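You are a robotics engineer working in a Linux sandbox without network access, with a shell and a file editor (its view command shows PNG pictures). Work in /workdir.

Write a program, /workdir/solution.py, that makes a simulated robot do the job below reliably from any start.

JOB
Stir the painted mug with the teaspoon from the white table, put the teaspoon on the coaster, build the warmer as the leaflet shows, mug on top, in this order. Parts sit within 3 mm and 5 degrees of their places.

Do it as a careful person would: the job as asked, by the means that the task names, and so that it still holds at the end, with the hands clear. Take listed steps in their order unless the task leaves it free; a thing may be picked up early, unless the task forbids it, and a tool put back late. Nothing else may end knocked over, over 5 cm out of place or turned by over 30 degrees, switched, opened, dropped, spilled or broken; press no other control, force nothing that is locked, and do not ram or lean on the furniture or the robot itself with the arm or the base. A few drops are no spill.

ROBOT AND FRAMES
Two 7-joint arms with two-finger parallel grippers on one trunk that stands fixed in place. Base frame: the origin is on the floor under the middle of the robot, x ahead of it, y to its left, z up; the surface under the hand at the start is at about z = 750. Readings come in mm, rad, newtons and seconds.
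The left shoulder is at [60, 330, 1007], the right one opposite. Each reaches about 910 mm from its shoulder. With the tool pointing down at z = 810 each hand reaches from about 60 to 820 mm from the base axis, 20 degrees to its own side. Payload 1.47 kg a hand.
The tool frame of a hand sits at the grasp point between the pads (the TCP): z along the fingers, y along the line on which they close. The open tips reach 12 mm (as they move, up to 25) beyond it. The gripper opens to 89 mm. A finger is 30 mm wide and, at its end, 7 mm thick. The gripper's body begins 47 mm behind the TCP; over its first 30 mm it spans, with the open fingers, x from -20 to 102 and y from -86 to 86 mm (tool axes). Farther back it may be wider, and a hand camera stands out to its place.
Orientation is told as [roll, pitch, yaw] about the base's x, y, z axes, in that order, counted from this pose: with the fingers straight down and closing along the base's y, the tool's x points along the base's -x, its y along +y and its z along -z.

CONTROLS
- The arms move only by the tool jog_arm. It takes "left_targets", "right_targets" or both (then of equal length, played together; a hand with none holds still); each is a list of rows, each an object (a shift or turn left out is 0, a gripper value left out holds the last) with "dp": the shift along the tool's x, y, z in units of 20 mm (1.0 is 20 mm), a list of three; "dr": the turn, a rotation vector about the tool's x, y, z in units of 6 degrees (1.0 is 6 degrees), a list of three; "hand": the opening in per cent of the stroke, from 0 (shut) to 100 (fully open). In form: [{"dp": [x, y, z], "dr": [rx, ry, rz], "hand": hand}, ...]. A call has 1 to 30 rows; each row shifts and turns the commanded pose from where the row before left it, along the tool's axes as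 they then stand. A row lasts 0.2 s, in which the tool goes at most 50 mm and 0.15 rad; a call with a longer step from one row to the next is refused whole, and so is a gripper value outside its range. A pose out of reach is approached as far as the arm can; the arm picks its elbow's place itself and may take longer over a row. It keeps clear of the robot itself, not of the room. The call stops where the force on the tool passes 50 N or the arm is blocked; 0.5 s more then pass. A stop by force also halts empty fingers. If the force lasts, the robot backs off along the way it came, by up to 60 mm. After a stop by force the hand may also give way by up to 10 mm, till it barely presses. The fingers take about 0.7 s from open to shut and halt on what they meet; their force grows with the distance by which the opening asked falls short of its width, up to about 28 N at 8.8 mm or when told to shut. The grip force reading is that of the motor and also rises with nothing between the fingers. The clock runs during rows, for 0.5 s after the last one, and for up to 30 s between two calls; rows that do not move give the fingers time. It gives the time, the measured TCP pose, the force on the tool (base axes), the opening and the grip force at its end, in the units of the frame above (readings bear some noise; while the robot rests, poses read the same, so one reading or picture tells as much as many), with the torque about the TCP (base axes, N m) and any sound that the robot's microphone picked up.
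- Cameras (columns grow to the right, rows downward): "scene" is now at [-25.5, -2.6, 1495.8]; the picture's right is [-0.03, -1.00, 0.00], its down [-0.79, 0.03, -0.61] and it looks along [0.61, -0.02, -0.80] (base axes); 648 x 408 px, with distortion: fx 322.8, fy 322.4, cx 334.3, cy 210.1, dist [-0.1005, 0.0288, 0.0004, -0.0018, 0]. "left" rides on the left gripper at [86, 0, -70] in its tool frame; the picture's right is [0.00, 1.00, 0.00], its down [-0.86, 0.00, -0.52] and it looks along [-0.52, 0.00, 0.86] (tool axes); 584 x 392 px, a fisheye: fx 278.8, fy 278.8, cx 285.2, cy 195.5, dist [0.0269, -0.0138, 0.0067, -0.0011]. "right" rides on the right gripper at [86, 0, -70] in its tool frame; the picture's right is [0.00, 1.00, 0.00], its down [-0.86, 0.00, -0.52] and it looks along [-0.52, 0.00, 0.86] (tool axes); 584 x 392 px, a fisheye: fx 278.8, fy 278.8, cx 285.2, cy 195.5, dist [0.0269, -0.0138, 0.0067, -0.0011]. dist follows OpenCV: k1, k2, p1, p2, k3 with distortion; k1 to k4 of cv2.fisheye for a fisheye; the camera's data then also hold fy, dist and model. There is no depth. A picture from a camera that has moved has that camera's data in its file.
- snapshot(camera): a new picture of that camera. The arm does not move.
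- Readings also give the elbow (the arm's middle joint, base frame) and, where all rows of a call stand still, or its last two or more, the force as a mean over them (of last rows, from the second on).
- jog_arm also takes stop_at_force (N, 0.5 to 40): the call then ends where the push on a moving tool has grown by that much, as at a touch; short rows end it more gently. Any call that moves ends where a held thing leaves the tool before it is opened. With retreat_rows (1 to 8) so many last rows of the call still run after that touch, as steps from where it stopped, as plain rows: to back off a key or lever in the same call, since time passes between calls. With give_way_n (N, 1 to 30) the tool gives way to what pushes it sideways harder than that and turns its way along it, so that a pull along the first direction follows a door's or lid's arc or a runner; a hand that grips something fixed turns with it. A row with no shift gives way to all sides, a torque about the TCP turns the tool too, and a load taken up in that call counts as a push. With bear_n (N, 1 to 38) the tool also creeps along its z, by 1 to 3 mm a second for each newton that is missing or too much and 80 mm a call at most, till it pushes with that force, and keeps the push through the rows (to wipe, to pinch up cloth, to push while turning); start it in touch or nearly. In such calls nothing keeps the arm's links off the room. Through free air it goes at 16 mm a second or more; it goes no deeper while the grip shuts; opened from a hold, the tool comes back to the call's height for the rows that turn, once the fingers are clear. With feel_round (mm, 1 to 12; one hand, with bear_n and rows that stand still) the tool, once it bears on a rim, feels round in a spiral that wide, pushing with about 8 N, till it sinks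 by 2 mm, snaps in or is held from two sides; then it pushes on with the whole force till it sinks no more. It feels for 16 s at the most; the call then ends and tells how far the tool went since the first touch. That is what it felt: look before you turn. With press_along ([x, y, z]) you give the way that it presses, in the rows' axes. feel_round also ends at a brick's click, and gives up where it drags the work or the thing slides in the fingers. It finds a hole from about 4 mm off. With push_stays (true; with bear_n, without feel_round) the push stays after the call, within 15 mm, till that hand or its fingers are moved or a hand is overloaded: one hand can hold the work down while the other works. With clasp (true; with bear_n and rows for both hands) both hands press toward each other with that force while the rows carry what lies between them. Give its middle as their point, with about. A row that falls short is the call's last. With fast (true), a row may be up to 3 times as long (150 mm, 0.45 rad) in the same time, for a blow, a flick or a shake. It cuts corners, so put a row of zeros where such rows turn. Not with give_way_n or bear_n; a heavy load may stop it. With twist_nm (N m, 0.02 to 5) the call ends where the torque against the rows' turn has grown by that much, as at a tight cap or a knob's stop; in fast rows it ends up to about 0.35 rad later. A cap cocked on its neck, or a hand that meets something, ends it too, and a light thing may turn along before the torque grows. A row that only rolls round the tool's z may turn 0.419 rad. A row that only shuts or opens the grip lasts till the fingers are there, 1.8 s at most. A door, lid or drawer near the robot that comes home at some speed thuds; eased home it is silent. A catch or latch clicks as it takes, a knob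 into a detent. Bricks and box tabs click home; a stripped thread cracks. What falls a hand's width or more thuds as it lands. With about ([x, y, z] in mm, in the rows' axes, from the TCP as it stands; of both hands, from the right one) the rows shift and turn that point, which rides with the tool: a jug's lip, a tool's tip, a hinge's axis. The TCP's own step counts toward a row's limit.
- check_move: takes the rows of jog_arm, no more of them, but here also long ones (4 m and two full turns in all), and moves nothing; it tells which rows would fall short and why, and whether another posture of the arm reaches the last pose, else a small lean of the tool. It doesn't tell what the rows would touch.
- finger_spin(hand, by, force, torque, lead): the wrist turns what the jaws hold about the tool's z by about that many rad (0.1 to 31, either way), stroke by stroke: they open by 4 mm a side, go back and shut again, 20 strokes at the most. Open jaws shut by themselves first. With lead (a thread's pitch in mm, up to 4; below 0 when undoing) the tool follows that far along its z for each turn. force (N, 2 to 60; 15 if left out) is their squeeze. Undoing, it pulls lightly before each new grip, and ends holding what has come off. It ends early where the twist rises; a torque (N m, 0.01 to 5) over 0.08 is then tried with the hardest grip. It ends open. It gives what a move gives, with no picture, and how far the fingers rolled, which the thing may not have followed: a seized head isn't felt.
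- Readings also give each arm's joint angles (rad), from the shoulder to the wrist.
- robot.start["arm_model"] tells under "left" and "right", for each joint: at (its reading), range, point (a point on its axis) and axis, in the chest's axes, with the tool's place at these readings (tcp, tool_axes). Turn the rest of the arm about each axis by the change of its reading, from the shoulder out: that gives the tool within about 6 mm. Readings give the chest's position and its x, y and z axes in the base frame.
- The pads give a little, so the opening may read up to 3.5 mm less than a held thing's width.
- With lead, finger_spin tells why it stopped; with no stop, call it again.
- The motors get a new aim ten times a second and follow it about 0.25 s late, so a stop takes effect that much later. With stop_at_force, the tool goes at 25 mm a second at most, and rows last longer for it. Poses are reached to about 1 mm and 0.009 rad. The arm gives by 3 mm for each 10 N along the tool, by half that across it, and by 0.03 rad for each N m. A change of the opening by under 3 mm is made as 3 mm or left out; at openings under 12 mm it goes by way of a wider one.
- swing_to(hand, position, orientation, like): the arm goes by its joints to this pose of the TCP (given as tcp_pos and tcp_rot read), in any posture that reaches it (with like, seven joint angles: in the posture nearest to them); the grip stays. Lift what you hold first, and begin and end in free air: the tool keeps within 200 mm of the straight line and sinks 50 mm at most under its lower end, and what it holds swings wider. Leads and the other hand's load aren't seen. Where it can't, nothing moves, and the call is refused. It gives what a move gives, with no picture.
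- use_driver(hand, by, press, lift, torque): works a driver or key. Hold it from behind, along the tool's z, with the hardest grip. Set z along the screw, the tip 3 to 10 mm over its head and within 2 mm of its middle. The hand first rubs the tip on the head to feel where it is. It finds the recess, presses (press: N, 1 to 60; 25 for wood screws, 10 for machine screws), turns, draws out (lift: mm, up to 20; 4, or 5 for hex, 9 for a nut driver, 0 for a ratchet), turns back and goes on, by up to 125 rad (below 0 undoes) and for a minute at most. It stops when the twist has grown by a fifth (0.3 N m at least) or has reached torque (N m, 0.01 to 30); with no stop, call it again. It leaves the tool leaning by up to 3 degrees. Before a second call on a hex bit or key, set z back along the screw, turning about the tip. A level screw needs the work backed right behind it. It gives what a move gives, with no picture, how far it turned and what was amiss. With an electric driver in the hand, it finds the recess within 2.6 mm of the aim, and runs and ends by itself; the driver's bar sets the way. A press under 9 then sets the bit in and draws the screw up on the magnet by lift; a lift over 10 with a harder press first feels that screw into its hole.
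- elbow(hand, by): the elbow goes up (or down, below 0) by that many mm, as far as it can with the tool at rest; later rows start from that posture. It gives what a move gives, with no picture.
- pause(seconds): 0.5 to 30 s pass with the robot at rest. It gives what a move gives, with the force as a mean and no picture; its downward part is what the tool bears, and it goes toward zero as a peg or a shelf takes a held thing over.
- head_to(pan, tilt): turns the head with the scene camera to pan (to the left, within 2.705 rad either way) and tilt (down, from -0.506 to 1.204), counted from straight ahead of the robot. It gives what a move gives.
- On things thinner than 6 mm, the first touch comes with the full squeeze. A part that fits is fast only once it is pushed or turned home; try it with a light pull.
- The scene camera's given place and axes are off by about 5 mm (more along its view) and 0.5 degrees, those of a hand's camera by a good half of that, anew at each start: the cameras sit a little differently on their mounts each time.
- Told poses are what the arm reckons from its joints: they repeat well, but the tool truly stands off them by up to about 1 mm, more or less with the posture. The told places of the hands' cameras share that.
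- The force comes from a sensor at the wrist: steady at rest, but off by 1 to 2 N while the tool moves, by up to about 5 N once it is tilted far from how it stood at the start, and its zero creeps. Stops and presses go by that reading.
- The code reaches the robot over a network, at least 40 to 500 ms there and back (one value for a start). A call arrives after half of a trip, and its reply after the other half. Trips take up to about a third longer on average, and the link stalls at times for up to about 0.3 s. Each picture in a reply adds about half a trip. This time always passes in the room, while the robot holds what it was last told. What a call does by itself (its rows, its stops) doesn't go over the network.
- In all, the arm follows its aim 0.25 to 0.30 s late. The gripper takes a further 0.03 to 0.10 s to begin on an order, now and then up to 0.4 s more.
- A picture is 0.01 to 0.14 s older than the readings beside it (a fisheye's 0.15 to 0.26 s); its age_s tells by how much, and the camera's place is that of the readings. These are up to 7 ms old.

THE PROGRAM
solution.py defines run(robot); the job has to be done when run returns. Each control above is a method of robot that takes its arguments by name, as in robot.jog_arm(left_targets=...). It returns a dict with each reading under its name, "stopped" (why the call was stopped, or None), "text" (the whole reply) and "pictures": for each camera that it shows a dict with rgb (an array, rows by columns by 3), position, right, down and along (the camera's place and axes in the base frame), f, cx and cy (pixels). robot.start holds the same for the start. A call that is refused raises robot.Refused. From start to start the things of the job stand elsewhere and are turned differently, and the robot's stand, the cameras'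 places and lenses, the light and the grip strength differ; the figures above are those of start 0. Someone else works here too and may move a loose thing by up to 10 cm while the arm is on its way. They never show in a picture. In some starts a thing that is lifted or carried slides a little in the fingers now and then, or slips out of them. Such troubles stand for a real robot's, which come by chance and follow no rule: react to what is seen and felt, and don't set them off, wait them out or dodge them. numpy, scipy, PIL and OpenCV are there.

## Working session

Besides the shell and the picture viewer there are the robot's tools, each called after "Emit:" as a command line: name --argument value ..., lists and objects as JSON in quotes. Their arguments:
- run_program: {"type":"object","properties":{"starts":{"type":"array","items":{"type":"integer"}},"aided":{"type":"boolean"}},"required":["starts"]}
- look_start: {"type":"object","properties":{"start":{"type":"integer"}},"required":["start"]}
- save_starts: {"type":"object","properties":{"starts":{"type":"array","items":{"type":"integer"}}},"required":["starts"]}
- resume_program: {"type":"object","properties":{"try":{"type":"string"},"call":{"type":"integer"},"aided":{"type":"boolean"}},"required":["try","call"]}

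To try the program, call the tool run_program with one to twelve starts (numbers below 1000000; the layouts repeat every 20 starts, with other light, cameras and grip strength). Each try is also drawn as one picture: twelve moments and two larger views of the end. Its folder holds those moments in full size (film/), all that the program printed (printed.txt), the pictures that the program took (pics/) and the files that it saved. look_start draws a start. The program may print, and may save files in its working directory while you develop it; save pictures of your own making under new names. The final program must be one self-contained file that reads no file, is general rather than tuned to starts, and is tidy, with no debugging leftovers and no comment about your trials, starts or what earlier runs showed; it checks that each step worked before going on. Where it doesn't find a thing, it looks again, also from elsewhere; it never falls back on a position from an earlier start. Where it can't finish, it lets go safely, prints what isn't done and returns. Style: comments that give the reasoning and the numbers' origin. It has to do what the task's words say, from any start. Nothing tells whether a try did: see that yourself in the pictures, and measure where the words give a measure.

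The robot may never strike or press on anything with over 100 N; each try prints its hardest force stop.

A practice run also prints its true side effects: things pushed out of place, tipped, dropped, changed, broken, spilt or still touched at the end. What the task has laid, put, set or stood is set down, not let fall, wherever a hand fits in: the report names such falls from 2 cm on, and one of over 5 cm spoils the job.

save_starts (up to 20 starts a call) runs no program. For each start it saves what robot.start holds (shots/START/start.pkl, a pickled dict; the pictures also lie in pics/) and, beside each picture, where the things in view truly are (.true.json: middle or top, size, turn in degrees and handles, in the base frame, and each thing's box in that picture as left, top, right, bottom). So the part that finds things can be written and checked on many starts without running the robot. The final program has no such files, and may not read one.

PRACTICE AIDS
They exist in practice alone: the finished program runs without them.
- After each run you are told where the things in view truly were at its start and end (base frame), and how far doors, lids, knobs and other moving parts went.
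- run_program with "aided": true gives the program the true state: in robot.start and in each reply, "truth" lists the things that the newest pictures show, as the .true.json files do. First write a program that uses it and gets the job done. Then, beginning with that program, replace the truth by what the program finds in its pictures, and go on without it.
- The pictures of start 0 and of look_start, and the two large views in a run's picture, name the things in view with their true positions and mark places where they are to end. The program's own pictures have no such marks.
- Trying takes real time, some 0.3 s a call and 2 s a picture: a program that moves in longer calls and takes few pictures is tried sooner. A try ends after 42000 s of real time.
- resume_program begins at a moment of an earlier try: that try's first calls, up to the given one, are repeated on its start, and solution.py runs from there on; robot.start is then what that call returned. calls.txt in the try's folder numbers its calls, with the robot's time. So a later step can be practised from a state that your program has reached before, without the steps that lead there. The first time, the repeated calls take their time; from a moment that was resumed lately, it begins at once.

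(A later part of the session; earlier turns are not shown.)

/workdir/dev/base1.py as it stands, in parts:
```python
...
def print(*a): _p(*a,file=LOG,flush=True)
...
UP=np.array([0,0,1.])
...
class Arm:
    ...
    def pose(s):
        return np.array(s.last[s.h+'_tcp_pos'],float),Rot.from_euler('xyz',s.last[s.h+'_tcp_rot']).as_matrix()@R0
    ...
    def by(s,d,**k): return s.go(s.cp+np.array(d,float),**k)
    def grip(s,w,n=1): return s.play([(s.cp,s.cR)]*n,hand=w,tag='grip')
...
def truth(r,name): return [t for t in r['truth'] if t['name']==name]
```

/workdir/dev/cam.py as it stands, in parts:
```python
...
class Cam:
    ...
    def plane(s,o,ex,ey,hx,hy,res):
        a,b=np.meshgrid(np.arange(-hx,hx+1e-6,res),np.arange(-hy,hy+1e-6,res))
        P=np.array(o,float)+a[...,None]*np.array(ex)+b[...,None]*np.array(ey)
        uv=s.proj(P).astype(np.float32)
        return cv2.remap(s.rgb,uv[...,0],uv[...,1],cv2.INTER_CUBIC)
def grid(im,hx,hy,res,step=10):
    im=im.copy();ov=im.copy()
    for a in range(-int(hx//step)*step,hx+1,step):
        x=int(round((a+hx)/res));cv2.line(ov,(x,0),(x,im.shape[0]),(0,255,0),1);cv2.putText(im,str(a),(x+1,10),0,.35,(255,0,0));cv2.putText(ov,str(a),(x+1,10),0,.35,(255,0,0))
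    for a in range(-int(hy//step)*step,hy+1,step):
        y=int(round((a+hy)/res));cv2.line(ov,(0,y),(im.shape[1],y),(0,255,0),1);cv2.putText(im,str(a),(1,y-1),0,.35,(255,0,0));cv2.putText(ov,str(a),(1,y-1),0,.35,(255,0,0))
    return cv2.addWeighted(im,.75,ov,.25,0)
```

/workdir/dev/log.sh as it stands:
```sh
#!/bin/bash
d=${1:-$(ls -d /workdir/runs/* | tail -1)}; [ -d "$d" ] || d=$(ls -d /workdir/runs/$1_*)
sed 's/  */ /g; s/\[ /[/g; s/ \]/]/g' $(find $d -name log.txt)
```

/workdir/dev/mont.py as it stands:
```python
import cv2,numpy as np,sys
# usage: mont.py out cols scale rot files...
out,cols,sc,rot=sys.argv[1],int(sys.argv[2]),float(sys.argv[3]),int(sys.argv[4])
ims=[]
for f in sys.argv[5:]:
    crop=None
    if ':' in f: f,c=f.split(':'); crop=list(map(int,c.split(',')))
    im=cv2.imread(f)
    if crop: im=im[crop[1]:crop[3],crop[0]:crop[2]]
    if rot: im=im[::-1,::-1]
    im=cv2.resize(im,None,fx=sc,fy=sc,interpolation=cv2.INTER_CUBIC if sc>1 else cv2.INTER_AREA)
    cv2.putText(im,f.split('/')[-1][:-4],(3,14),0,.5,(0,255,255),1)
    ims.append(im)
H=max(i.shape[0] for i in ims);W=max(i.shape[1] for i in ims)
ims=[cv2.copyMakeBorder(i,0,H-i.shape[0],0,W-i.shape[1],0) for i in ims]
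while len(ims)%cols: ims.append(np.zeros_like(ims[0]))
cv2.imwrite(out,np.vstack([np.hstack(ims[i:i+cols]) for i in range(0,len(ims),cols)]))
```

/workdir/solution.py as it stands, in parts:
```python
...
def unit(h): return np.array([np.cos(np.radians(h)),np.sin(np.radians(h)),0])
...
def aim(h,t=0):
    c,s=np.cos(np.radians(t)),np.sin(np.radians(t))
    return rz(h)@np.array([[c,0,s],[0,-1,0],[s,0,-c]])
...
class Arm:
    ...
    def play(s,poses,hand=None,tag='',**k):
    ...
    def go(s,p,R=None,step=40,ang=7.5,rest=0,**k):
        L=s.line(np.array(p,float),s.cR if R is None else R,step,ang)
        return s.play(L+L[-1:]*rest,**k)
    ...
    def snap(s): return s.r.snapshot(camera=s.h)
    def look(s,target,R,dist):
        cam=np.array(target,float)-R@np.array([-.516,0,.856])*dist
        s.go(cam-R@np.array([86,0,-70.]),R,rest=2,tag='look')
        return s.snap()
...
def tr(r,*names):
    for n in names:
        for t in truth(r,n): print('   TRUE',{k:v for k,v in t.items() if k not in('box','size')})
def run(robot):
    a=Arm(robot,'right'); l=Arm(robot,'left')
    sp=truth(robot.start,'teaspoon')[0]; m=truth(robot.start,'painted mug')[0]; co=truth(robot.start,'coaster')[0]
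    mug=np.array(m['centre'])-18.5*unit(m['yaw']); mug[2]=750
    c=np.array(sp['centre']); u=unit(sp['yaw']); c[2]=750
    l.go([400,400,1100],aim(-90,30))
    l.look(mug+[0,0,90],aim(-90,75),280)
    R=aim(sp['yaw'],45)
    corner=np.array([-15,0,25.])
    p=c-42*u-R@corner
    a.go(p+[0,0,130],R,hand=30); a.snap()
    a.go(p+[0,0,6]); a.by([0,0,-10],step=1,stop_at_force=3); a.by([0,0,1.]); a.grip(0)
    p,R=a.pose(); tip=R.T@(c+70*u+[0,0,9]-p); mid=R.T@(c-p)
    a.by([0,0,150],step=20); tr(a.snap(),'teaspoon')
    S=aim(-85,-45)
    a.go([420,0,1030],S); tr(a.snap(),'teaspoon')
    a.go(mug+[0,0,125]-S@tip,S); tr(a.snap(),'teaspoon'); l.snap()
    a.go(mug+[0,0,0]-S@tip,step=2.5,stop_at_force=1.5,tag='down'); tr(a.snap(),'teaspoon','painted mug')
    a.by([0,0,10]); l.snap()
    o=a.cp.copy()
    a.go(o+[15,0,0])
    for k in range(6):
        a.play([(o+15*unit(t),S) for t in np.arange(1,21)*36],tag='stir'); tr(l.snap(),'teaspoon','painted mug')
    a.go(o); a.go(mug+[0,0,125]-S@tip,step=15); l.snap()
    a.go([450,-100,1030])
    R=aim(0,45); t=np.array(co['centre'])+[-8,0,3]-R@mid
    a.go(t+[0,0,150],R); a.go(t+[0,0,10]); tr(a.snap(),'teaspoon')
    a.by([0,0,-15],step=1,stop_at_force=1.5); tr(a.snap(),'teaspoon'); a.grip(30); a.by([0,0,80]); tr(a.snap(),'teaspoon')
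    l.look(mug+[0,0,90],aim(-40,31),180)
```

Emit:
run_program --starts '[0]' --aided true

```text
start 0: the program ran to its end; ended at 109 s after 48 calls; force stops 0; side effects: none; picture: runs/004_start0/film.png
truly, at the start (base frame, mm): teaspoon middle [462.0, 1.0, 757.0], turned 44.0 degrees; painted mug middle [549.0, 145.0, 801.0], turned -6.0 degrees; coaster middle [616.0, -244.0, 753.0], turned -38.0 degrees; warmer base middle [633.0, -31.0, 759.0], turned 0.0 degrees; warmer leg middle [542.0, 347.0, 793.0], turned -90.0 degrees; warmer leg middle [582.0, 347.0, 793.0], turned -90.0 degrees; warmer leg middle [542.0, 311.0, 793.0], turned -90.0 degrees; warmer leg middle [582.0, 311.0, 793.0], turned -90.0 degrees; tea light middle [546.0, 252.0, 769.0], turned 8.0 degrees; warmer grate middle [675.0, 305.0, 775.0], turned -90.0 degrees; warmer board middle [630.0, 305.0, 762.0], turned -90.0 degrees
truly, at the end (base frame, mm): teaspoon middle [610.0, -245.0, 762.0], turned -1.0 degrees; painted mug middle [549.0, 145.0, 801.0], turned -6.0 degrees; coaster middle [617.0, -244.0, 753.0], turned -38.0 degrees; warmer base middle [633.0, -31.0, 759.0], turned 0.0 degrees; warmer leg middle [542.0, 347.0, 793.0], turned -90.0 degrees; warmer leg middle [582.0, 347.0, 793.0], turned -90.0 degrees; warmer leg middle [542.0, 311.0, 793.0], turned -90.0 degrees; warmer leg middle [582.0, 311.0, 793.0], turned -90.0 degrees; tea light middle [546.0, 252.0, 769.0], turned 8.0 degrees; warmer grate middle [675.0, 305.0, 775.0], turned -90.0 degrees; napkin middle [661.0, -427.0, 752.0], its own corners [[589.0, -341.0, 751.0], [586.0, -353.0, 752.0], [594.0, -350.0, 753.0], [596.0, -350.0, 755.0]], 27% lying open; warmer board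 middle [630.0, 305.0, 762.0], turned -90.0 degrees; small dish middle [775.0, 190.0, 763.0], turned -90.0 degrees; warmer leaflet middle [850.0, -90.0, 883.0], turned -90.0 degrees; lid middle [735.0, 425.0, 849.0], turned -75.0 degrees; carob jar middle [735.0, 425.0, 801.0], turned -75.0 degrees
truly, parts that move: kitchen scale tare button slides from 0 (shut) to 2 (open) mm: -0 at the start, -0 to -0 on the way, -0 at the end
```

```bash
cd /workdir; dev/log.sh | sed "s/'//g; s/\.0\b//g" | cut -c1-230; D=$(ls -d runs/* | tail -1); python3 dev/mont.py view/a.png 5 .65 0 $(ls $D/pics/*.png | tail -n +4)
```

```text
3.4 l at [400.3 400.2 1099.9] err [0.3 0.2 -0.1] 0.1 F [-0.3 0.2 -0.1] T [-0.05 -0.04 0.] w 88.9 0.1 el 1240.1 
6.3 l look at [530.5 295.7 940.2] err [-0.1 0. -0.2] 0.1 F [-0.1 0.4 -0.3] T [-0.08 0. -0.01] w 88.9 0.1 el 1119 
12.1 r at [426.9 -33. 908.8] err [0.2 0.1 0.5] 0.2 F [0. 0. -0.7] T [0.07 -0.03 0.03] w 30 0.1 el 1302.8 
14.5 r at [427.5 -33.2 784.4] err [0.8 -0.1 0.1] 0.3 F [0. 0.1 -0.6] T [0.04 -0.01 0.01] w 30 0.1 el 1277 
17.1 r at [427.5 -32.5 778.3] err [0.8 0.6 4.] 0.2 F [0.1 0.1 0.5] T [0.03 -0.01 0.04] w 30 0.1 el 1272.9 [stopped in row 8 (right hand): the force on the tool changed by as much as was asked]
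18.2 r at [427.5 -32.7 779.4] err [0. -0.2 0.1] 0.1 F [0. 0. -0.5] T [0.03 -0.01 0.01] w 30 0 el 1273.1 
19.9 r grip at [427.6 -32.5 779.4] err [0.1 0. 0.1] 0.1 F [0.1 0.1 -0.4] T [0.02 0. 0.02] w 8.6 27.9 el 1273.1 
22.4 r at [428. -32. 929.3] err [0.5 0.5 0.] 0.1 F [0.4 -0.1 -0.6] T [0.02 0.04 0.04] w 8.6 27.8 el 1303 
 TRUE {name: teaspoon, centre: [463, 2, 907], yaw: 44, tilt: 0, foot_top_z: [899, 914], handles: [[449, -12, 906]]}
28.4 r at [419.9 0.7 1030.3] err [-0.1 0.7 0.3] 0.3 F [0.5 -0.1 -0.4] T [0.02 0.07 0.07] w 8.6 28.4 el 1227.2 
 TRUE {name: teaspoon, centre: [418, 23, 981], yaw: -180, tilt: 90, foot_top_z: [911, 1051], handles: [[418, 23, 1001]]}
31.5 r at [522.8 117.8 994.1] err [-9.2 -8.4 1.2] 0.3 F [0.3 -0.1 -0.4] T [0.02 0.03 0.06] w 8.6 27.9 el 1097 
 TRUE {name: teaspoon, centre: [521, 140, 946], yaw: 150, tilt: 90, foot_top_z: [876, 1016], handles: [[521, 140, 965]]}
44.7 r down at [532. 122.1 875.7] err [-0. -4.1 7.8] 0.1 F [0.3 0.3 0.4] T [0.01 0.03 0.04] w 8.6 28.2 el 1051.9 [stopped in row 20 (right hand): the force on the tool changed by as much as was asked]
 TRUE {name: teaspoon, centre: [530, 144, 827], yaw: 166, tilt: 90, foot_top_z: [757, 897], handles: [[530, 144, 846]]}
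 TRUE {name: painted mug, centre: [549, 145, 801], yaw: -6, tilt: 0, foot_top_z: [750, 853], handles: [[603, 139, 816]]}
46.6 r at [532.2 121.4 885.6] err [0.2 -0.7 -0.1] 0.1 F [-0.1 0.1 -0.2] T [0. 0. 0.02] w 8.6 27.4 el 1055.9 
48.5 r at [546.7 121.4 886.1] err [-0.3 -0.7 0.4] 0.5 F [-0.2 0.5 -0.4] T [-0.03 0. 0.] w 8.6 27.6 el 1045.9 
53.5 r stir at [546.8 121.4 885.3] err [-0.2 -0.7 -0.4] 0.5 F [0.2 0.2 -0.7] T [0.03 0.03 0.03] w 8.6 28 el 1033.9 
 TRUE {name: teaspoon, centre: [545, 144, 837], yaw: -92, tilt: 90, foot_top_z: [767, 906], handles: [[545, 144, 856]]}
 TRUE {name: painted mug, centre: [549, 145, 801], yaw: -6, tilt: 0, foot_top_z: [750, 853], handles: [[603, 139, 816]]}
59 r stir at [546.7 121.7 885.7] err [-0.3 -0.4 0.] 0.4 F [0.1 0. -0.1] T [0. 0.02 0.04] w 8.6 27.8 el 1033.9 
 TRUE {name: teaspoon, centre: [545, 143, 837], yaw: -84, tilt: 90, foot_top_z: [767, 906], handles: [[545, 144, 856]]}
 TRUE {name: painted mug, centre: [549, 145, 801], yaw: -6, tilt: 0, foot_top_z: [750, 853], handles: [[603, 139, 816]]}
64.6 r stir at [547. 121.6 885.6] err [0. -0.5 -0.1] 0.4 F [0.2 0.2 0.1] T [-0.05 0.04 0.05] w 8.6 28.5 el 1030.8 
 TRUE {name: teaspoon, centre: [545, 144, 837], yaw: -70, tilt: 90, foot_top_z: [767, 907], handles: [[545, 144, 856]]}
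 TRUE {name: painted mug, centre: [549, 145, 801], yaw: -6, tilt: 0, foot_top_z: [750, 853], handles: [[603, 139, 816]]}
70.3 r stir at [547.3 120.8 886.] err [0.3 -1.3 0.3] 0.4 F [0.4 -0.1 -0.3] T [0.02 0.05 0.05] w 8.6 27.9 el 1030.8 
 TRUE {name: teaspoon, centre: [545, 143, 837], yaw: -67, tilt: 90, foot_top_z: [767, 907], handles: [[545, 144, 856]]}
 TRUE {name: painted mug, centre: [549, 145, 801], yaw: -6, tilt: 0, foot_top_z: [750, 853], handles: [[603, 139, 816]]}
75.9 r stir at [546.7 121.1 885.6] err [-0.3 -1. -0.1] 0.4 F [-0.3 0. 0.] T [-0.02 -0.03 -0.01] w 8.6 28.1 el 1029.9 
 TRUE {name: teaspoon, centre: [545, 144, 837], yaw: -63, tilt: 90, foot_top_z: [767, 906], handles: [[545, 144, 856]]}
 TRUE {name: painted mug, centre: [549, 145, 801], yaw: -6, tilt: 0, foot_top_z: [750, 853], handles: [[603, 139, 816]]}
81.5 r stir at [546.8 121.1 885.5] err [-0.2 -1. -0.2] 0.5 F [0.1 0. 0.] T [-0.03 0.02 0.03] w 8.6 28.2 el 1029.9 
 TRUE {name: teaspoon, centre: [545, 143, 836], yaw: -58, tilt: 90, foot_top_z: [767, 906], handles: [[545, 144, 856]]}
 TRUE {name: painted mug, centre: [549, 145, 801], yaw: -6, tilt: 0, foot_top_z: [750, 853], handles: [[603, 139, 816]]}
83.2 r at [532.4 120.7 885.] err [0.4 -1.4 -0.7] 0.4 F [0.5 -0.4 0.] T [0.01 0.05 0.07] w 8.6 27.8 el 1011.9 
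85.6 r at [529.9 124.5 966.4] err [-2.1 -1.7 -26.5] 0.4 F [-0.1 0. -0.2] T [-0.01 0.01 0.01] w 8.6 27.2 el 1084.1 
88.9 r at [450.1 -99.7 1030.] err [0.1 0.3 0.] 0 F [0.1 0.1 -0.1] T [-0.01 0.02 0.03] w 8.6 27.8 el 1067 
93.3 r at [560.6 -243.3 934.4] err [0.5 1. -1.2] 0.2 F [0.1 -0.3 -0.6] T [0.04 0. 0.03] w 8.6 28.6 el 1278 
95.9 r at [560.5 -243.9 796.1] err [0.4 0.4 0.5] 0.3 F [0. -0.2 -0.5] T [0.03 -0.01 0.01] w 8.6 27.8 el 1185.1 
 TRUE {name: teaspoon, centre: [609, -244, 774], yaw: 0, tilt: 0, foot_top_z: [766, 781], handles: [[590, -244, 774]]}
100.6 r at [560.8 -243.8 783.7] err [0.7 0.5 3.1] 0.2 F [0.4 0. 0.3] T [0.02 -0.03 -0.01] w 8.6 27.8 el 1174.1 [stopped in row 15 (right hand): the force on the tool changed by as much as was asked]
 TRUE {name: teaspoon, centre: [610, -244, 762], yaw: -1, tilt: 1, foot_top_z: [754, 771], handles: [[590, -244, 762]]}
103.4 r grip at [559.7 -243.7 782.8] err [-1.1 0.1 -0.9] 0.2 F [0.2 0.1 0.] T [0.02 0.03 -0.01] w 29.6 0 el 1174.1 
104.8 r at [559.9 -244.5 862.9] err [-0.9 -0.7 -0.8] 0 F [0.1 -0.2 -0.3] T [0.03 -0.02 0.] w 29.6 0.1 el 1242.1 
 TRUE {name: teaspoon, centre: [610, -245, 762], yaw: -1, tilt: 7, foot_top_z: [752, 772], handles: [[590, -245, 762]]}
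108.6 l look at [501.3 171.3 915.2] err [-0.6 0.3 -0.4] 0.3 F [0. -0.2 0.3] T [0.04 0.01 -0.01] w 88.9 0 el 1302 
```

View /workdir/view/a.png

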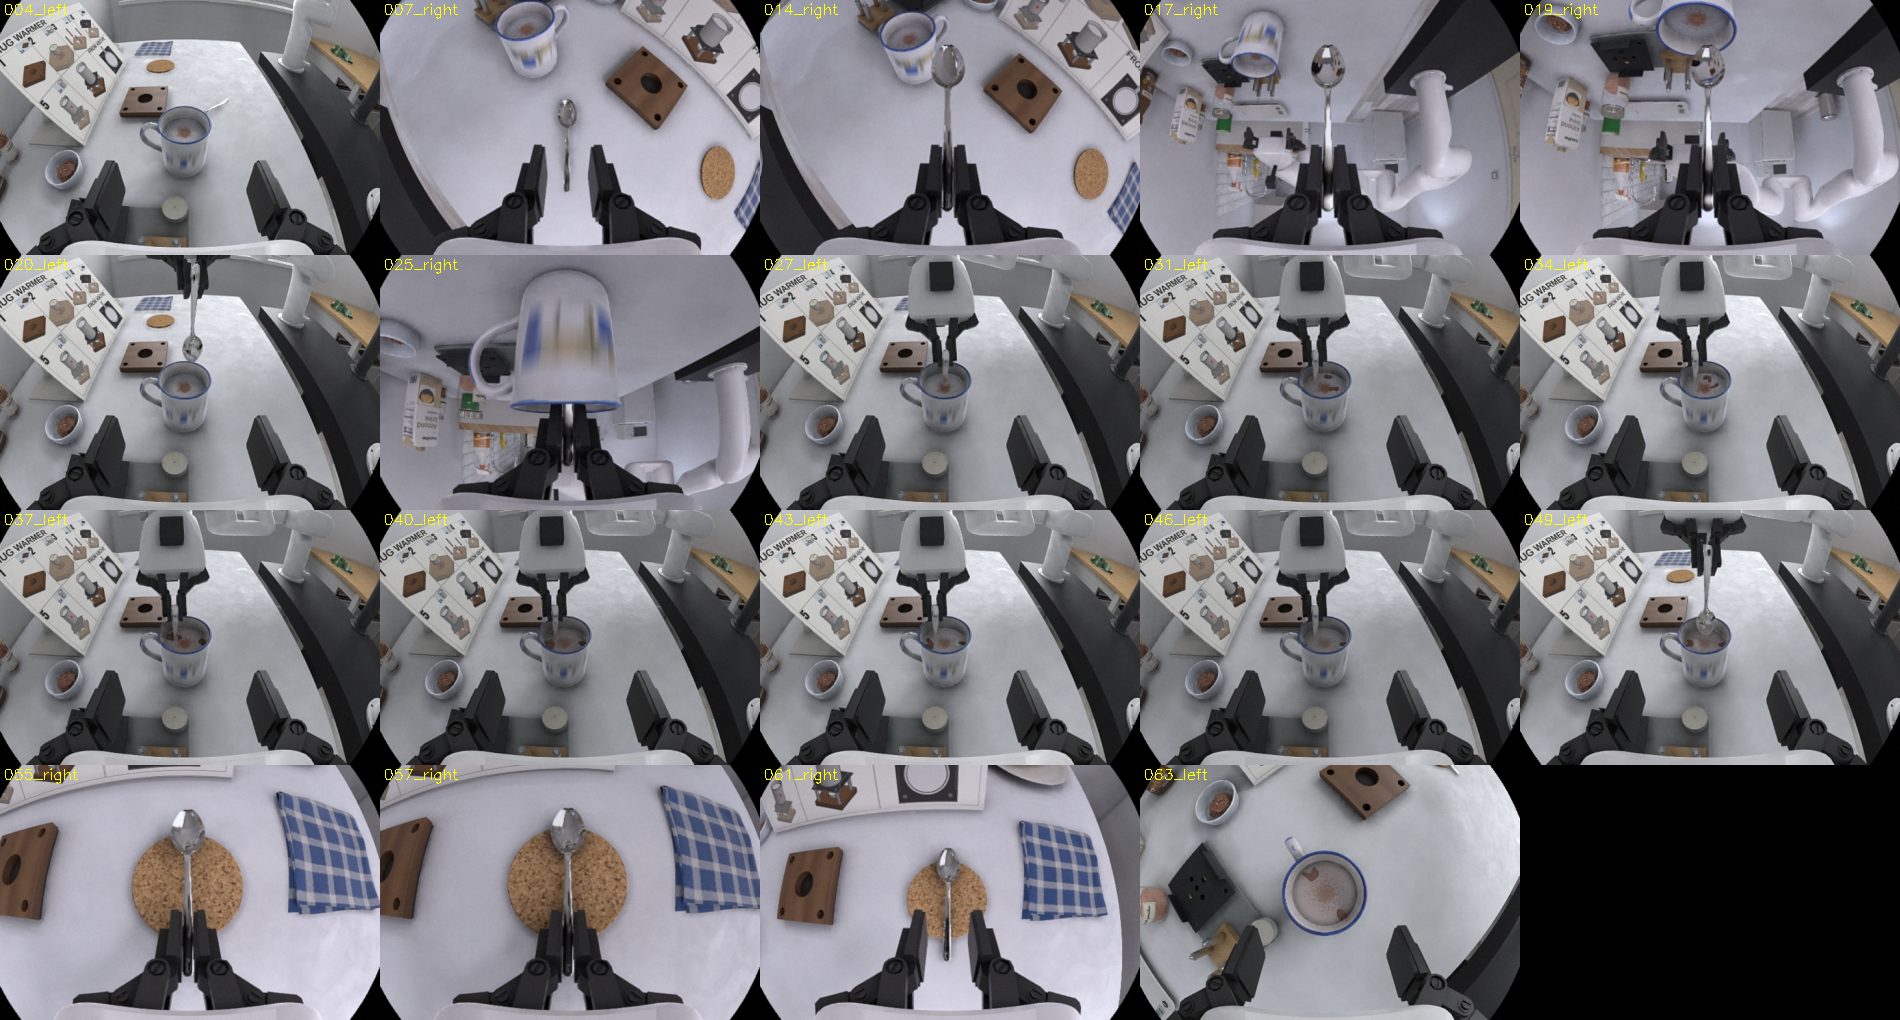

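```bash
cd /workdir
python3 - <<'E'
s=open('solution.py').read()
s=s.replace("l.look(mug+[0,0,90],aim(-90,75),280)","l.look(mug+[0,0,90],aim(-90,75),280)")
i=s.index("    a.go(o+[15,0,0])"); j=s.index("    a.go(o); a.go(mug")
s=s[:i]+"""    l.look(mug+[0,0,80],aim(-90,70),230)
    a.go(o+[18,0,0])
    for k in range(12):
        a.play([(o+18*unit(t),S) for t in np.arange(1,31)*60],tag='stir'); tr(l.snap(),'painted mug')
"""+s[j:]
open('solution.py','w').write(s)
E
```

```text
(no output)
```

Emit:
run_program --starts '[0]' --aided true

```text
start 0: the program ran to its end; ended at 163 s after 62 calls; force stops 0; side effects: none; picture: runs/005_start0/film.png
truly, at the start (base frame, mm): teaspoon middle [462.0, 1.0, 757.0], turned 44.0 degrees; painted mug middle [549.0, 145.0, 801.0], turned -6.0 degrees; coaster middle [616.0, -244.0, 753.0], turned -38.0 degrees; warmer base middle [633.0, -31.0, 759.0], turned 0.0 degrees; warmer leg middle [542.0, 347.0, 793.0], turned -90.0 degrees; warmer leg middle [582.0, 347.0, 793.0], turned -90.0 degrees; warmer leg middle [542.0, 311.0, 793.0], turned -90.0 degrees; warmer leg middle [582.0, 311.0, 793.0], turned -90.0 degrees; tea light middle [546.0, 252.0, 769.0], turned 8.0 degrees; warmer grate middle [675.0, 305.0, 775.0], turned -90.0 degrees; warmer board middle [630.0, 305.0, 762.0], turned -90.0 degrees
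truly, at the end (base frame, mm): teaspoon middle [606.0, -244.0, 762.0], turned 1.0 degrees; painted mug middle [549.0, 145.0, 801.0], turned -6.0 degrees; coaster middle [616.0, -244.0, 753.0], turned -38.0 degrees; warmer base middle [633.0, -31.0, 759.0], turned 0.0 degrees; warmer leg middle [542.0, 347.0, 793.0], turned -90.0 degrees; warmer leg middle [582.0, 347.0, 793.0], turned -90.0 degrees; warmer leg middle [542.0, 311.0, 793.0], turned -90.0 degrees; warmer leg middle [582.0, 311.0, 793.0], turned -90.0 degrees; tea light middle [546.0, 252.0, 769.0], turned 8.0 degrees; warmer grate middle [675.0, 305.0, 775.0], turned -90.0 degrees; napkin middle [661.0, -427.0, 752.0], its own corners [[589.0, -341.0, 751.0], [586.0, -353.0, 752.0], [594.0, -350.0, 753.0], [596.0, -350.0, 755.0]], 27% lying open; warmer board middle [630.0, 305.0, 762.0], turned -90.0 degrees; small dish middle [775.0, 190.0, 763.0], turned -90.0 degrees; warmer leaflet middle [850.0, -90.0, 883.0], turned -90.0 degrees; lid middle [735.0, 425.0, 849.0], turned -75.0 degrees; carob jar middle [735.0, 425.0, 801.0], turned -75.0 degrees
truly, parts that move: kitchen scale tare button slides from 0 (shut) to 2 (open) mm: -0 at the start, -0 to -0 on the way, -0 at the end
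```

```bash
cd /workdir; dev/log.sh | sed "s/'//g; s/\.0\b//g" | cut -c1-230 | grep stir | tail -3; D=$(ls -d runs/* | tail -1); python3 dev/mont.py view/a.png 5 2.4 0 $(ls $D/pics/*left.png | tail -n +5 | sed 's/$/:215,125,355,265/')
```

```text
118.8 r stir at [546.1 124.2 886.8] err [-2.9 -3.6 0.7] 0.3 F [-0.2 -0.1 0.] T [0. 0.01 0.01] w 9 28.4 el 1046 
126.6 r stir at [546. 124.1 886.9] err [-3. -3.7 0.8] 0.4 F [-0.1 0. -0.4] T [0.03 0.01 0.01] w 9 27.8 el 1047.1 
135.2 r stir at [546.3 124.4 886.5] err [-2.7 -3.4 0.4] 0.4 F [0. 0.2 0.2] T [-0.06 0. 0.02] w 9 28.2 el 1045.8 
```

View /workdir/view/a.png

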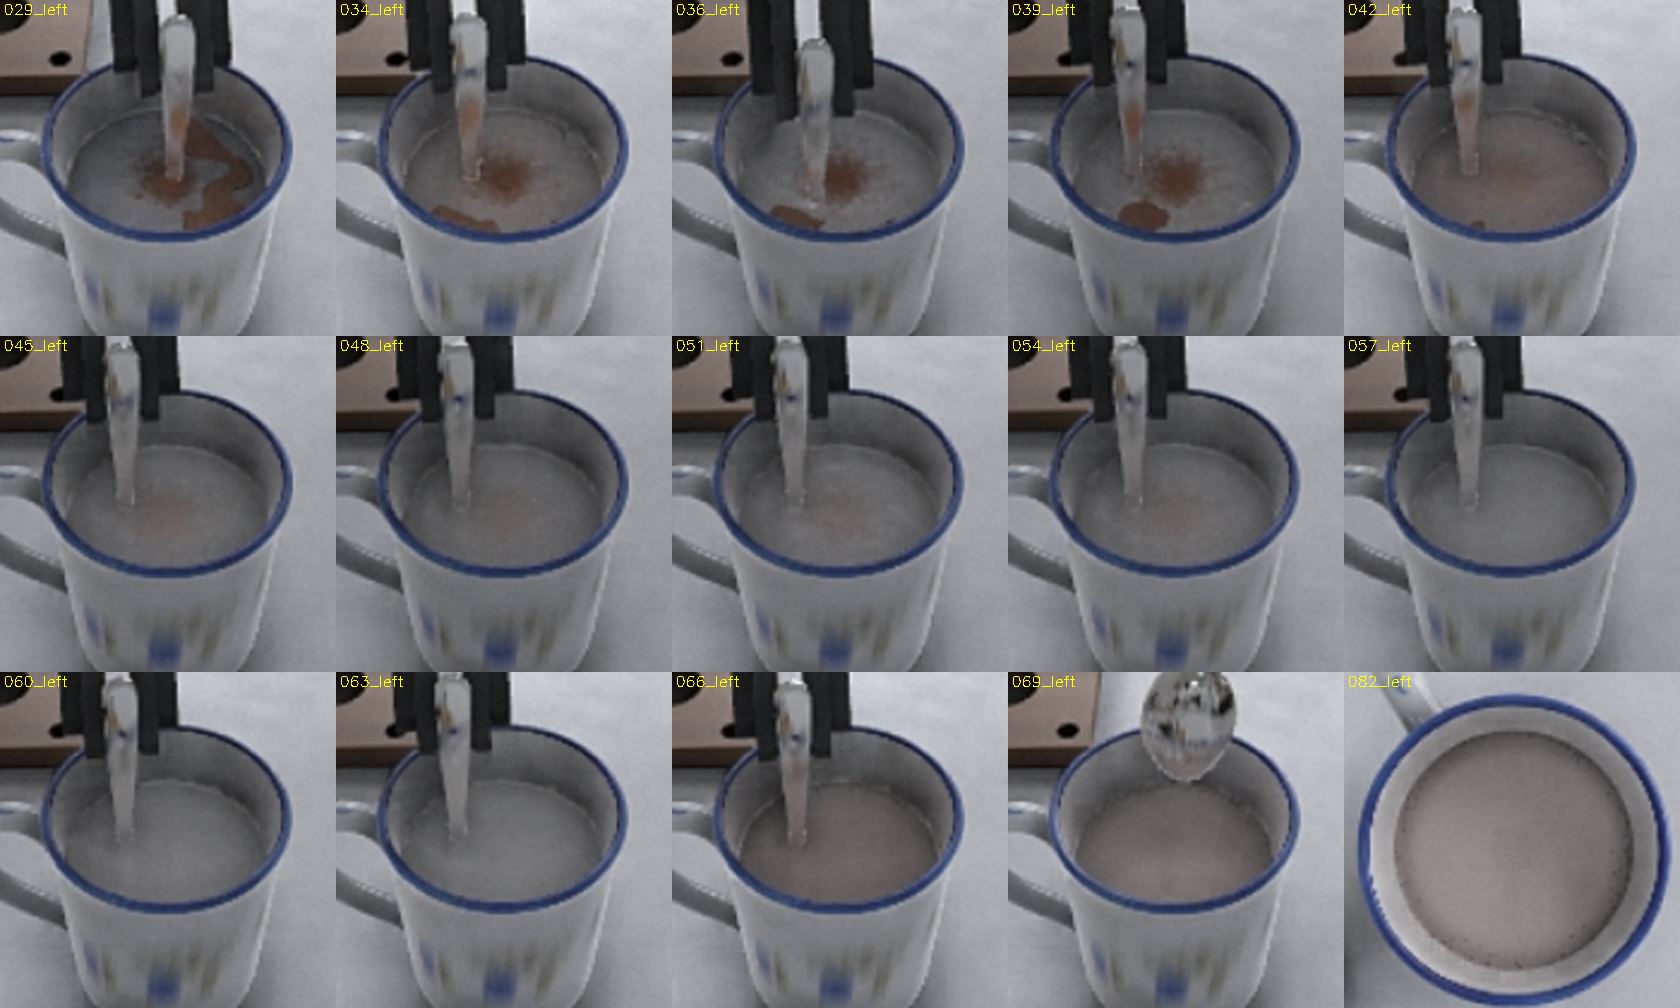

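```bash
cd /workdir
cat >> dev/base1.py <<'E'
def tr(r,*names):
    for n in names:
        for t in truth(r,n): print('   TRUE',*[v for k,v in t.items() if k not in('box','size','handles')])
E
cat dev/base1.py > solution.py; cat >> solution.py <<'E'
def run(robot):
    a=Arm(robot,'right'); l=Arm(robot,'left')
    a.go([420,-80,980],aim(90,0))
    l.go([400,400,1100],aim(-90,30))
    l.look([420,-80,1080],aim(-90,100),330)
    P=[a.pose()]
    for w in (50,25,0):
        a.grip(w); l.snap()
    a.grip(89); a.go([420,-80,980],aim(0,0)); l.snap(); P.append(a.pose())
    pickle.dump(P,open('poses.pkl','wb'))
    a.go([400,-400,1100],aim(20,30))
    B=np.array([633,-31,768.])
    a.look(B+[0,0,20],aim(70,80),260)
    T=np.array([546,252,758.]); R=aim(-70,20)
    l.go(T+[0,0,180],R,hand=55); l.snap()
    p=T+[0,0,30]; p[:2]-=(R@[0,0,19])[:2]
    l.go(p+[0,0,30]); l.go(p,step=4,stop_at_force=3); l.grip(33); l.snap(); off=R.T@(T-l.pose()[0])
    l.by([0,0,130]); tr(l.snap(),'tea light')
    R=aim(-32,20); p=B-R@off
    l.go(p+[0,0,120],R); l.go(p+[0,0,5]); tr(l.snap(),'tea light')
    l.by([0,0,-20],step=1,stop_at_force=3); tr(a.snap(),'tea light')
    l.by([0,0,0],rest=3,bear_n=10,feel_round=3,press_along=list(R.T@-UP)); tr(a.snap(),'tea light','warmer base')
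    l.grip(55); l.by([0,0,130]); tr(l.snap(),'tea light','warmer base')
    for leg,hole,e in (([542,311],[43,-43],[0,0]),([582,311],[-43,-43],[1,0]),([542,347],[43,43],[0,1.5]),([582,347],[-43,43],[-2,1.5])):
        R=aim(0,30); F=np.array(leg+[758.]); p=F+[0,0,50]-R@[0,0,8]
        l.go(p+[0,0,120],R,hand=26); l.go(p+[0,0,50]); l.go(p,step=5,stop_at_force=3); l.grip(0); off=R.T@(F-l.pose()[0])
        l.by([0,0,25],step=3,stop_at_force=10); l.by([0,0,100]);
        R=aim(-32,30); p=B+(np.array(hole)+e).tolist().__add__([0])-R@off
        l.go(p+[0,0,110],R); l.go(p+[0,0,5],tag='over'); tr(l.snap(),'warmer leg')
        l.by([0,0,-25],step=1,stop_at_force=3,tag='touch')
        l.by([0,0,0],rest=3,bear_n=15,feel_round=4,press_along=list(R.T@-UP)); tr(a.snap(),'warmer leg','warmer base')
        l.grip(26); l.by([0,0,120])
    tr(l.snap(),'warmer leg','warmer base')
E
```

```text
(no output)
```

Emit:
run_program --starts '[0]' --aided true

```text
start 0: the program ran to its end; ended at 237 s after 91 calls; force stops 0; side effects: none; picture: runs/006_start0/film.png
truly, at the start (base frame, mm): teaspoon middle [462.0, 1.0, 757.0], turned 44.0 degrees; painted mug middle [549.0, 145.0, 801.0], turned -6.0 degrees; coaster middle [616.0, -244.0, 753.0], turned -38.0 degrees; warmer base middle [633.0, -31.0, 759.0], turned 0.0 degrees; warmer leg middle [542.0, 347.0, 793.0], turned -90.0 degrees; warmer leg middle [582.0, 347.0, 793.0], turned -90.0 degrees; warmer leg middle [542.0, 311.0, 793.0], turned -90.0 degrees; warmer leg middle [582.0, 311.0, 793.0], turned -90.0 degrees; tea light middle [546.0, 252.0, 769.0], turned 8.0 degrees; warmer grate middle [675.0, 305.0, 775.0], turned -90.0 degrees; warmer board middle [630.0, 305.0, 762.0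], turned -90.0 degrees
truly, at the end (base frame, mm): teaspoon middle [462.0, 1.0, 757.0], turned 44.0 degrees; painted mug middle [549.0, 145.0, 801.0], turned -6.0 degrees; coaster middle [616.0, -244.0, 753.0], turned -38.0 degrees; warmer base middle [641.0, -19.0, 759.0], turned 1.0 degrees; warmer leg middle [676.0, 12.0, 803.0], turned -122.0 degrees; warmer leg middle [589.0, 12.0, 803.0], turned -122.0 degrees; warmer leg middle [677.0, -113.0, 756.0], turned -179.0 degrees; warmer leg middle [591.0, -73.0, 803.0], turned -121.0 degrees; tea light middle [641.0, -20.0, 765.0], turned 46.0 degrees; warmer grate middle [675.0, 305.0, 775.0], turned -90.0 degrees; warmer leaflet middle [850.0, -90.0, 883.0], turned -90.0 degrees; napkin middle [661.0, -427.0, 752.0], its own corners [[589.0, -341.0, 751.0], [586.0, -353.0, 752.0], [594.0, -350.0, 753.0], [596.0, -350.0, 755.0]], 27% lying open; small dish middle [775.0, 190.0, 763.0], turned -90.0 degrees; warmer board middle [630.0, 305.0, 762.0], turned -90.0 degrees; banana middle [920.0, -410.0, 775.0], turned -65.0 degrees; side plate middle [920.0, -410.0, 760.0], turned -90.0 degrees
truly, parts that move: kitchen scale tare button slides from 0 (shut) to 2 (open) mm: -0 at the start, -0 to -0 on the way, -0 at the end
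```

```bash
cd /workdir; dev/log.sh | sed "s/'//g; s/\.0\b//g; s/ T \[[^]]*\]//; s/ el [0-9.]*//; s/the force on the tool changed by as much as was asked//" | cut -c1-300 | grep -v "793\] -90 0" | tail -n +11 | grep -E "TRUE|stop|grip|touch|over|\] \[|[a-z]\]$"; D=$(ls -d runs/* | tail -1); ls $D $D/pics | grep -v json | xargs
```

```text
39.4 l grip at [543.6 258.1 788.5] err [-0.2 -0. 0.5] 0.2 F [-0.2 0.2 0.6] w 37.4 10.3 
 TRUE tea light [546, 252, 899] 8 0 [888, 910]
 TRUE tea light [633, -31, 785] 46 0 [774, 796]
51 l at [626.8 -27.3 796.4] err [-0.6 0.4 12.9] 0.2 F [0.1 -0.2 0.4] w 37.4 10.2 [stopped in row 12 (left hand): ]
 TRUE tea light [633, -31, 777] 46 0 [766, 788]
58.8 l at [632.2 -15.4 796.2] err [5.4 11.9 -0.2] 0.2 F [-3.5 5.6 10.1] w 37.4 10 [the left tool went since the first touch: [5.2, 11.9, 0]]
 TRUE tea light [638, -19, 777] 46 0 [766, 788]
 TRUE warmer base [639, -19, 759] 1 0 [750, 768]
61.4 l grip at [632.1 -15.7 796.4] err [-0.1 -0.3 0.2] 0 F [-0.2 -0.2 0.3] w 55 0 
 TRUE tea light [639, -20, 765] 46 0 [754, 776]
 TRUE warmer base [639, -19, 759] 1 0 [750, 768]
72.5 l grip at [539.6 311. 814.4] err [1.6 0. -0.5] 0.1 F [0.1 -0.6 0.4] w 12.1 27.7 
81.8 l over at [675. -73. 829.2] err [1. -0.3 -0.2] 0.3 F [-0.1 0. -0.3] w 12.1 27.9 
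 TRUE warmer leg [676, -74, 807] -122 0 [772, 842]
84.9 l touch at [674.3 -73.3 824.5] err [0.3 -0.6 20.1] 0.2 F [0.2 -0.1 0.6] w 12.1 28 [stopped in row 8 (left hand): ]
102.5 l at [674.5 -74.6 824.2] err [0.2 -1.3 -0.3] 1.7 F [-0.7 -2.7 8.4] w 12.1 27.8 [the left tool went since the first touch: [-0.2, -1, -0.2]]
 TRUE warmer leg [677, -76, 803] -123 0 [768, 838]
 TRUE warmer base [640, -20, 759] 1 0 [750, 768]
105 l grip at [674.5 -74.3 824.] err [0. 0.3 -0.2] 0.1 F [-0.2 -0.2 0.1] w 25.7 0.1 
115.2 l grip at [577.8 311. 815.1] err [-0.2 0. 0.2] 0.4 F [0. -0.5 0.5] w 12.1 27.8 
124 l over at [588. -71.7 830.5] err [0.6 0.1 0.4] 0.3 F [0. -0.8 -0.6] w 12.1 27.8 
 TRUE warmer leg [677, -113, 756] -179 90 [748, 764]
 TRUE warmer leg [591, -74, 808] -122 0 [773, 843]
127.4 l touch at [587.3 -72.1 825.2] err [-0.1 -0.3 20.1] 0.2 F [-0.1 -0.3 0.7] w 12.1 28.1 [stopped in row 9 (left hand): ]
144.9 l at [587.4 -71.9 825.1] err [0.1 0.2 -0.1] 1.1 F [-2.4 -4. 8.4] w 12.1 27.5 [the left tool went since the first touch: [0.1, 0.2, -0.1]]
 TRUE warmer leg [677, -113, 756] -179 90 [748, 764]
 TRUE warmer leg [591, -74, 803] -121 1 [768, 838]
 TRUE warmer base [640, -20, 759] 1 0 [750, 768]
147.3 l grip at [587.7 -71.2 824.9] err [0.3 0.7 -0.2] 0.1 F [0.1 -0.2 0.7] w 25.7 0 
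158.2 l grip at [539. 347.1 814.6] err [1. 0.1 -0.3] 0.1 F [0.2 -0.1 0.9] w 12.1 27.7 
167.4 l over at [673.9 15.3 829.9] err [0.4 0.1 0.3] 0.2 F [-0.1 -0.1 0.1] w 12.1 27.7 
 TRUE warmer leg [677, 13, 809] -122 0 [773, 844]
 TRUE warmer leg [677, -113, 756] -179 90 [748, 764]
 TRUE warmer leg [591, -74, 803] -121 0 [768, 838]
170.9 l touch at [674.3 15.2 824.5] err [0.8 0. 19.9] 0.3 F [-0.2 -0.2 0.9] w 12.1 28.2 [stopped in row 9 (left hand): ]
188.6 l at [673.9 14.1 824.3] err [-0.4 -1.1 -0.2] 1 F [0. -1.7 7.8] w 12.1 27.9 [the left tool went since the first touch: [-0.5, -0.9, -0.2]]
 TRUE warmer leg [677, 12, 803] -122 1 [768, 838]
 TRUE warmer leg [677, -113, 756] -179 90 [748, 764]
 TRUE warmer leg [591, -74, 803] -121 0 [768, 838]
 TRUE warmer base [641, -19, 759] 1 0 [750, 768]
191.1 l grip at [673.7 14.2 824.3] err [-0.2 0.1 0.] 0.1 F [0. -0.2 0.6] w 25.7 0.1 
201.2 l grip at [579. 347.3 814.2] err [1. 0.3 -0.7] 0.2 F [-0.2 -0.3 0.7] w 12.1 27.4 
210.8 l over at [585.6 15. 829.5] err [-0. -0.3 0.3] 0.2 F [0. -0.2 -0.3] w 12.1 28.3 
 TRUE warmer leg [676, 12, 803] -122 0 [768, 838]
 TRUE warmer leg [588, 13, 808] -122 0 [773, 843]
 TRUE warmer leg [677, -113, 756] -179 90 [748, 764]
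 TRUE warmer leg [591, -74, 803] -121 0 [768, 838]
213.9 l touch at [586.8 15.2 824.1] err [1.2 -0.1 19.9] 0.2 F [0. -0.2 0.5] w 12.1 28.1 [stopped in row 8 (left hand): ]
231.4 l at [586.3 14.1 824.] err [-0.5 -1.1 -0.1] 0.9 F [-0.1 -2. 8.1] w 12.1 27.7 [the left tool went since the first touch: [-0.6, -1, -0.2]]
 TRUE warmer leg [676, 12, 803] -122 0 [768, 838]
 TRUE warmer leg [589, 12, 803] -122 0 [768, 838]
 TRUE warmer leg [677, -113, 756] -179 90 [748, 764]
 TRUE warmer leg [591, -73, 803] -121 0 [768, 838]
 TRUE warmer base [641, -19, 759] 1 0 [750, 768]
234.7 l grip at [586.2 14.1 823.] err [-0.1 0. -1.] 0.8 F [0. -0.1 0.2] w 25.7 0.2 
 TRUE warmer leg [676, 12, 803] -122 0 [768, 838]
 TRUE warmer leg [589, 12, 803] -122 0 [768, 838]
 TRUE warmer leg [677, -113, 756] -179 90 [748, 764]
 TRUE warmer leg [591, -73, 803] -121 0 [768, 838]
 TRUE warmer base [641, -19, 759] 1 0 [750, 768]
runs/006_start0: calls.txt film film.png log.txt pics poses.pkl printed.txt solution.py runs/006_start0/pics: 000_left.png 000_right.png 000_scene.png 005_left.png 008_left.png 010_left.png 012_left.png 016_left.png 020_right.png 023_left.png 028_left.png 030_left.png 034_left.png 037_right.png 040_right.png 043_left.png 055_left.png 059_right.png 072_left.png 077_right.png 090_left.png 094_right.png 107_left.png 111_right.png 114_left.png
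```

```bash
cd /workdir
cd dev; python3 -c "
from cam import *
import pickle
D='../runs/006_start0/';P=D+'pics/'
Ps=pickle.load(open(D+'poses.pkl','rb'))
r=.5
def g(n,pose,ax,off):
    p,R=pose
    im=Cam(P+n).plane(p+R@np.array(off),R[:,ax],R[:,2],130,160,r); im=(255*(im/255.)**.7).astype(np.uint8); return grid(im,130,160,r,20)
ims=[g('005_left',Ps[0],1,[15,0,-120]),g('010_left',Ps[0],1,[15,0,-120]),g('016_left',Ps[1],0,[0,0,-120])]
top=np.hstack(ims)
bot=np.hstack([Cam(P+n).rgb[:,31:31+521] for n in ('028_left','072_left','111_right')])
cv2.imwrite('../view/a.png',np.vstack([top,bot])[...,::-1])
"
```

```text
(no output)
```

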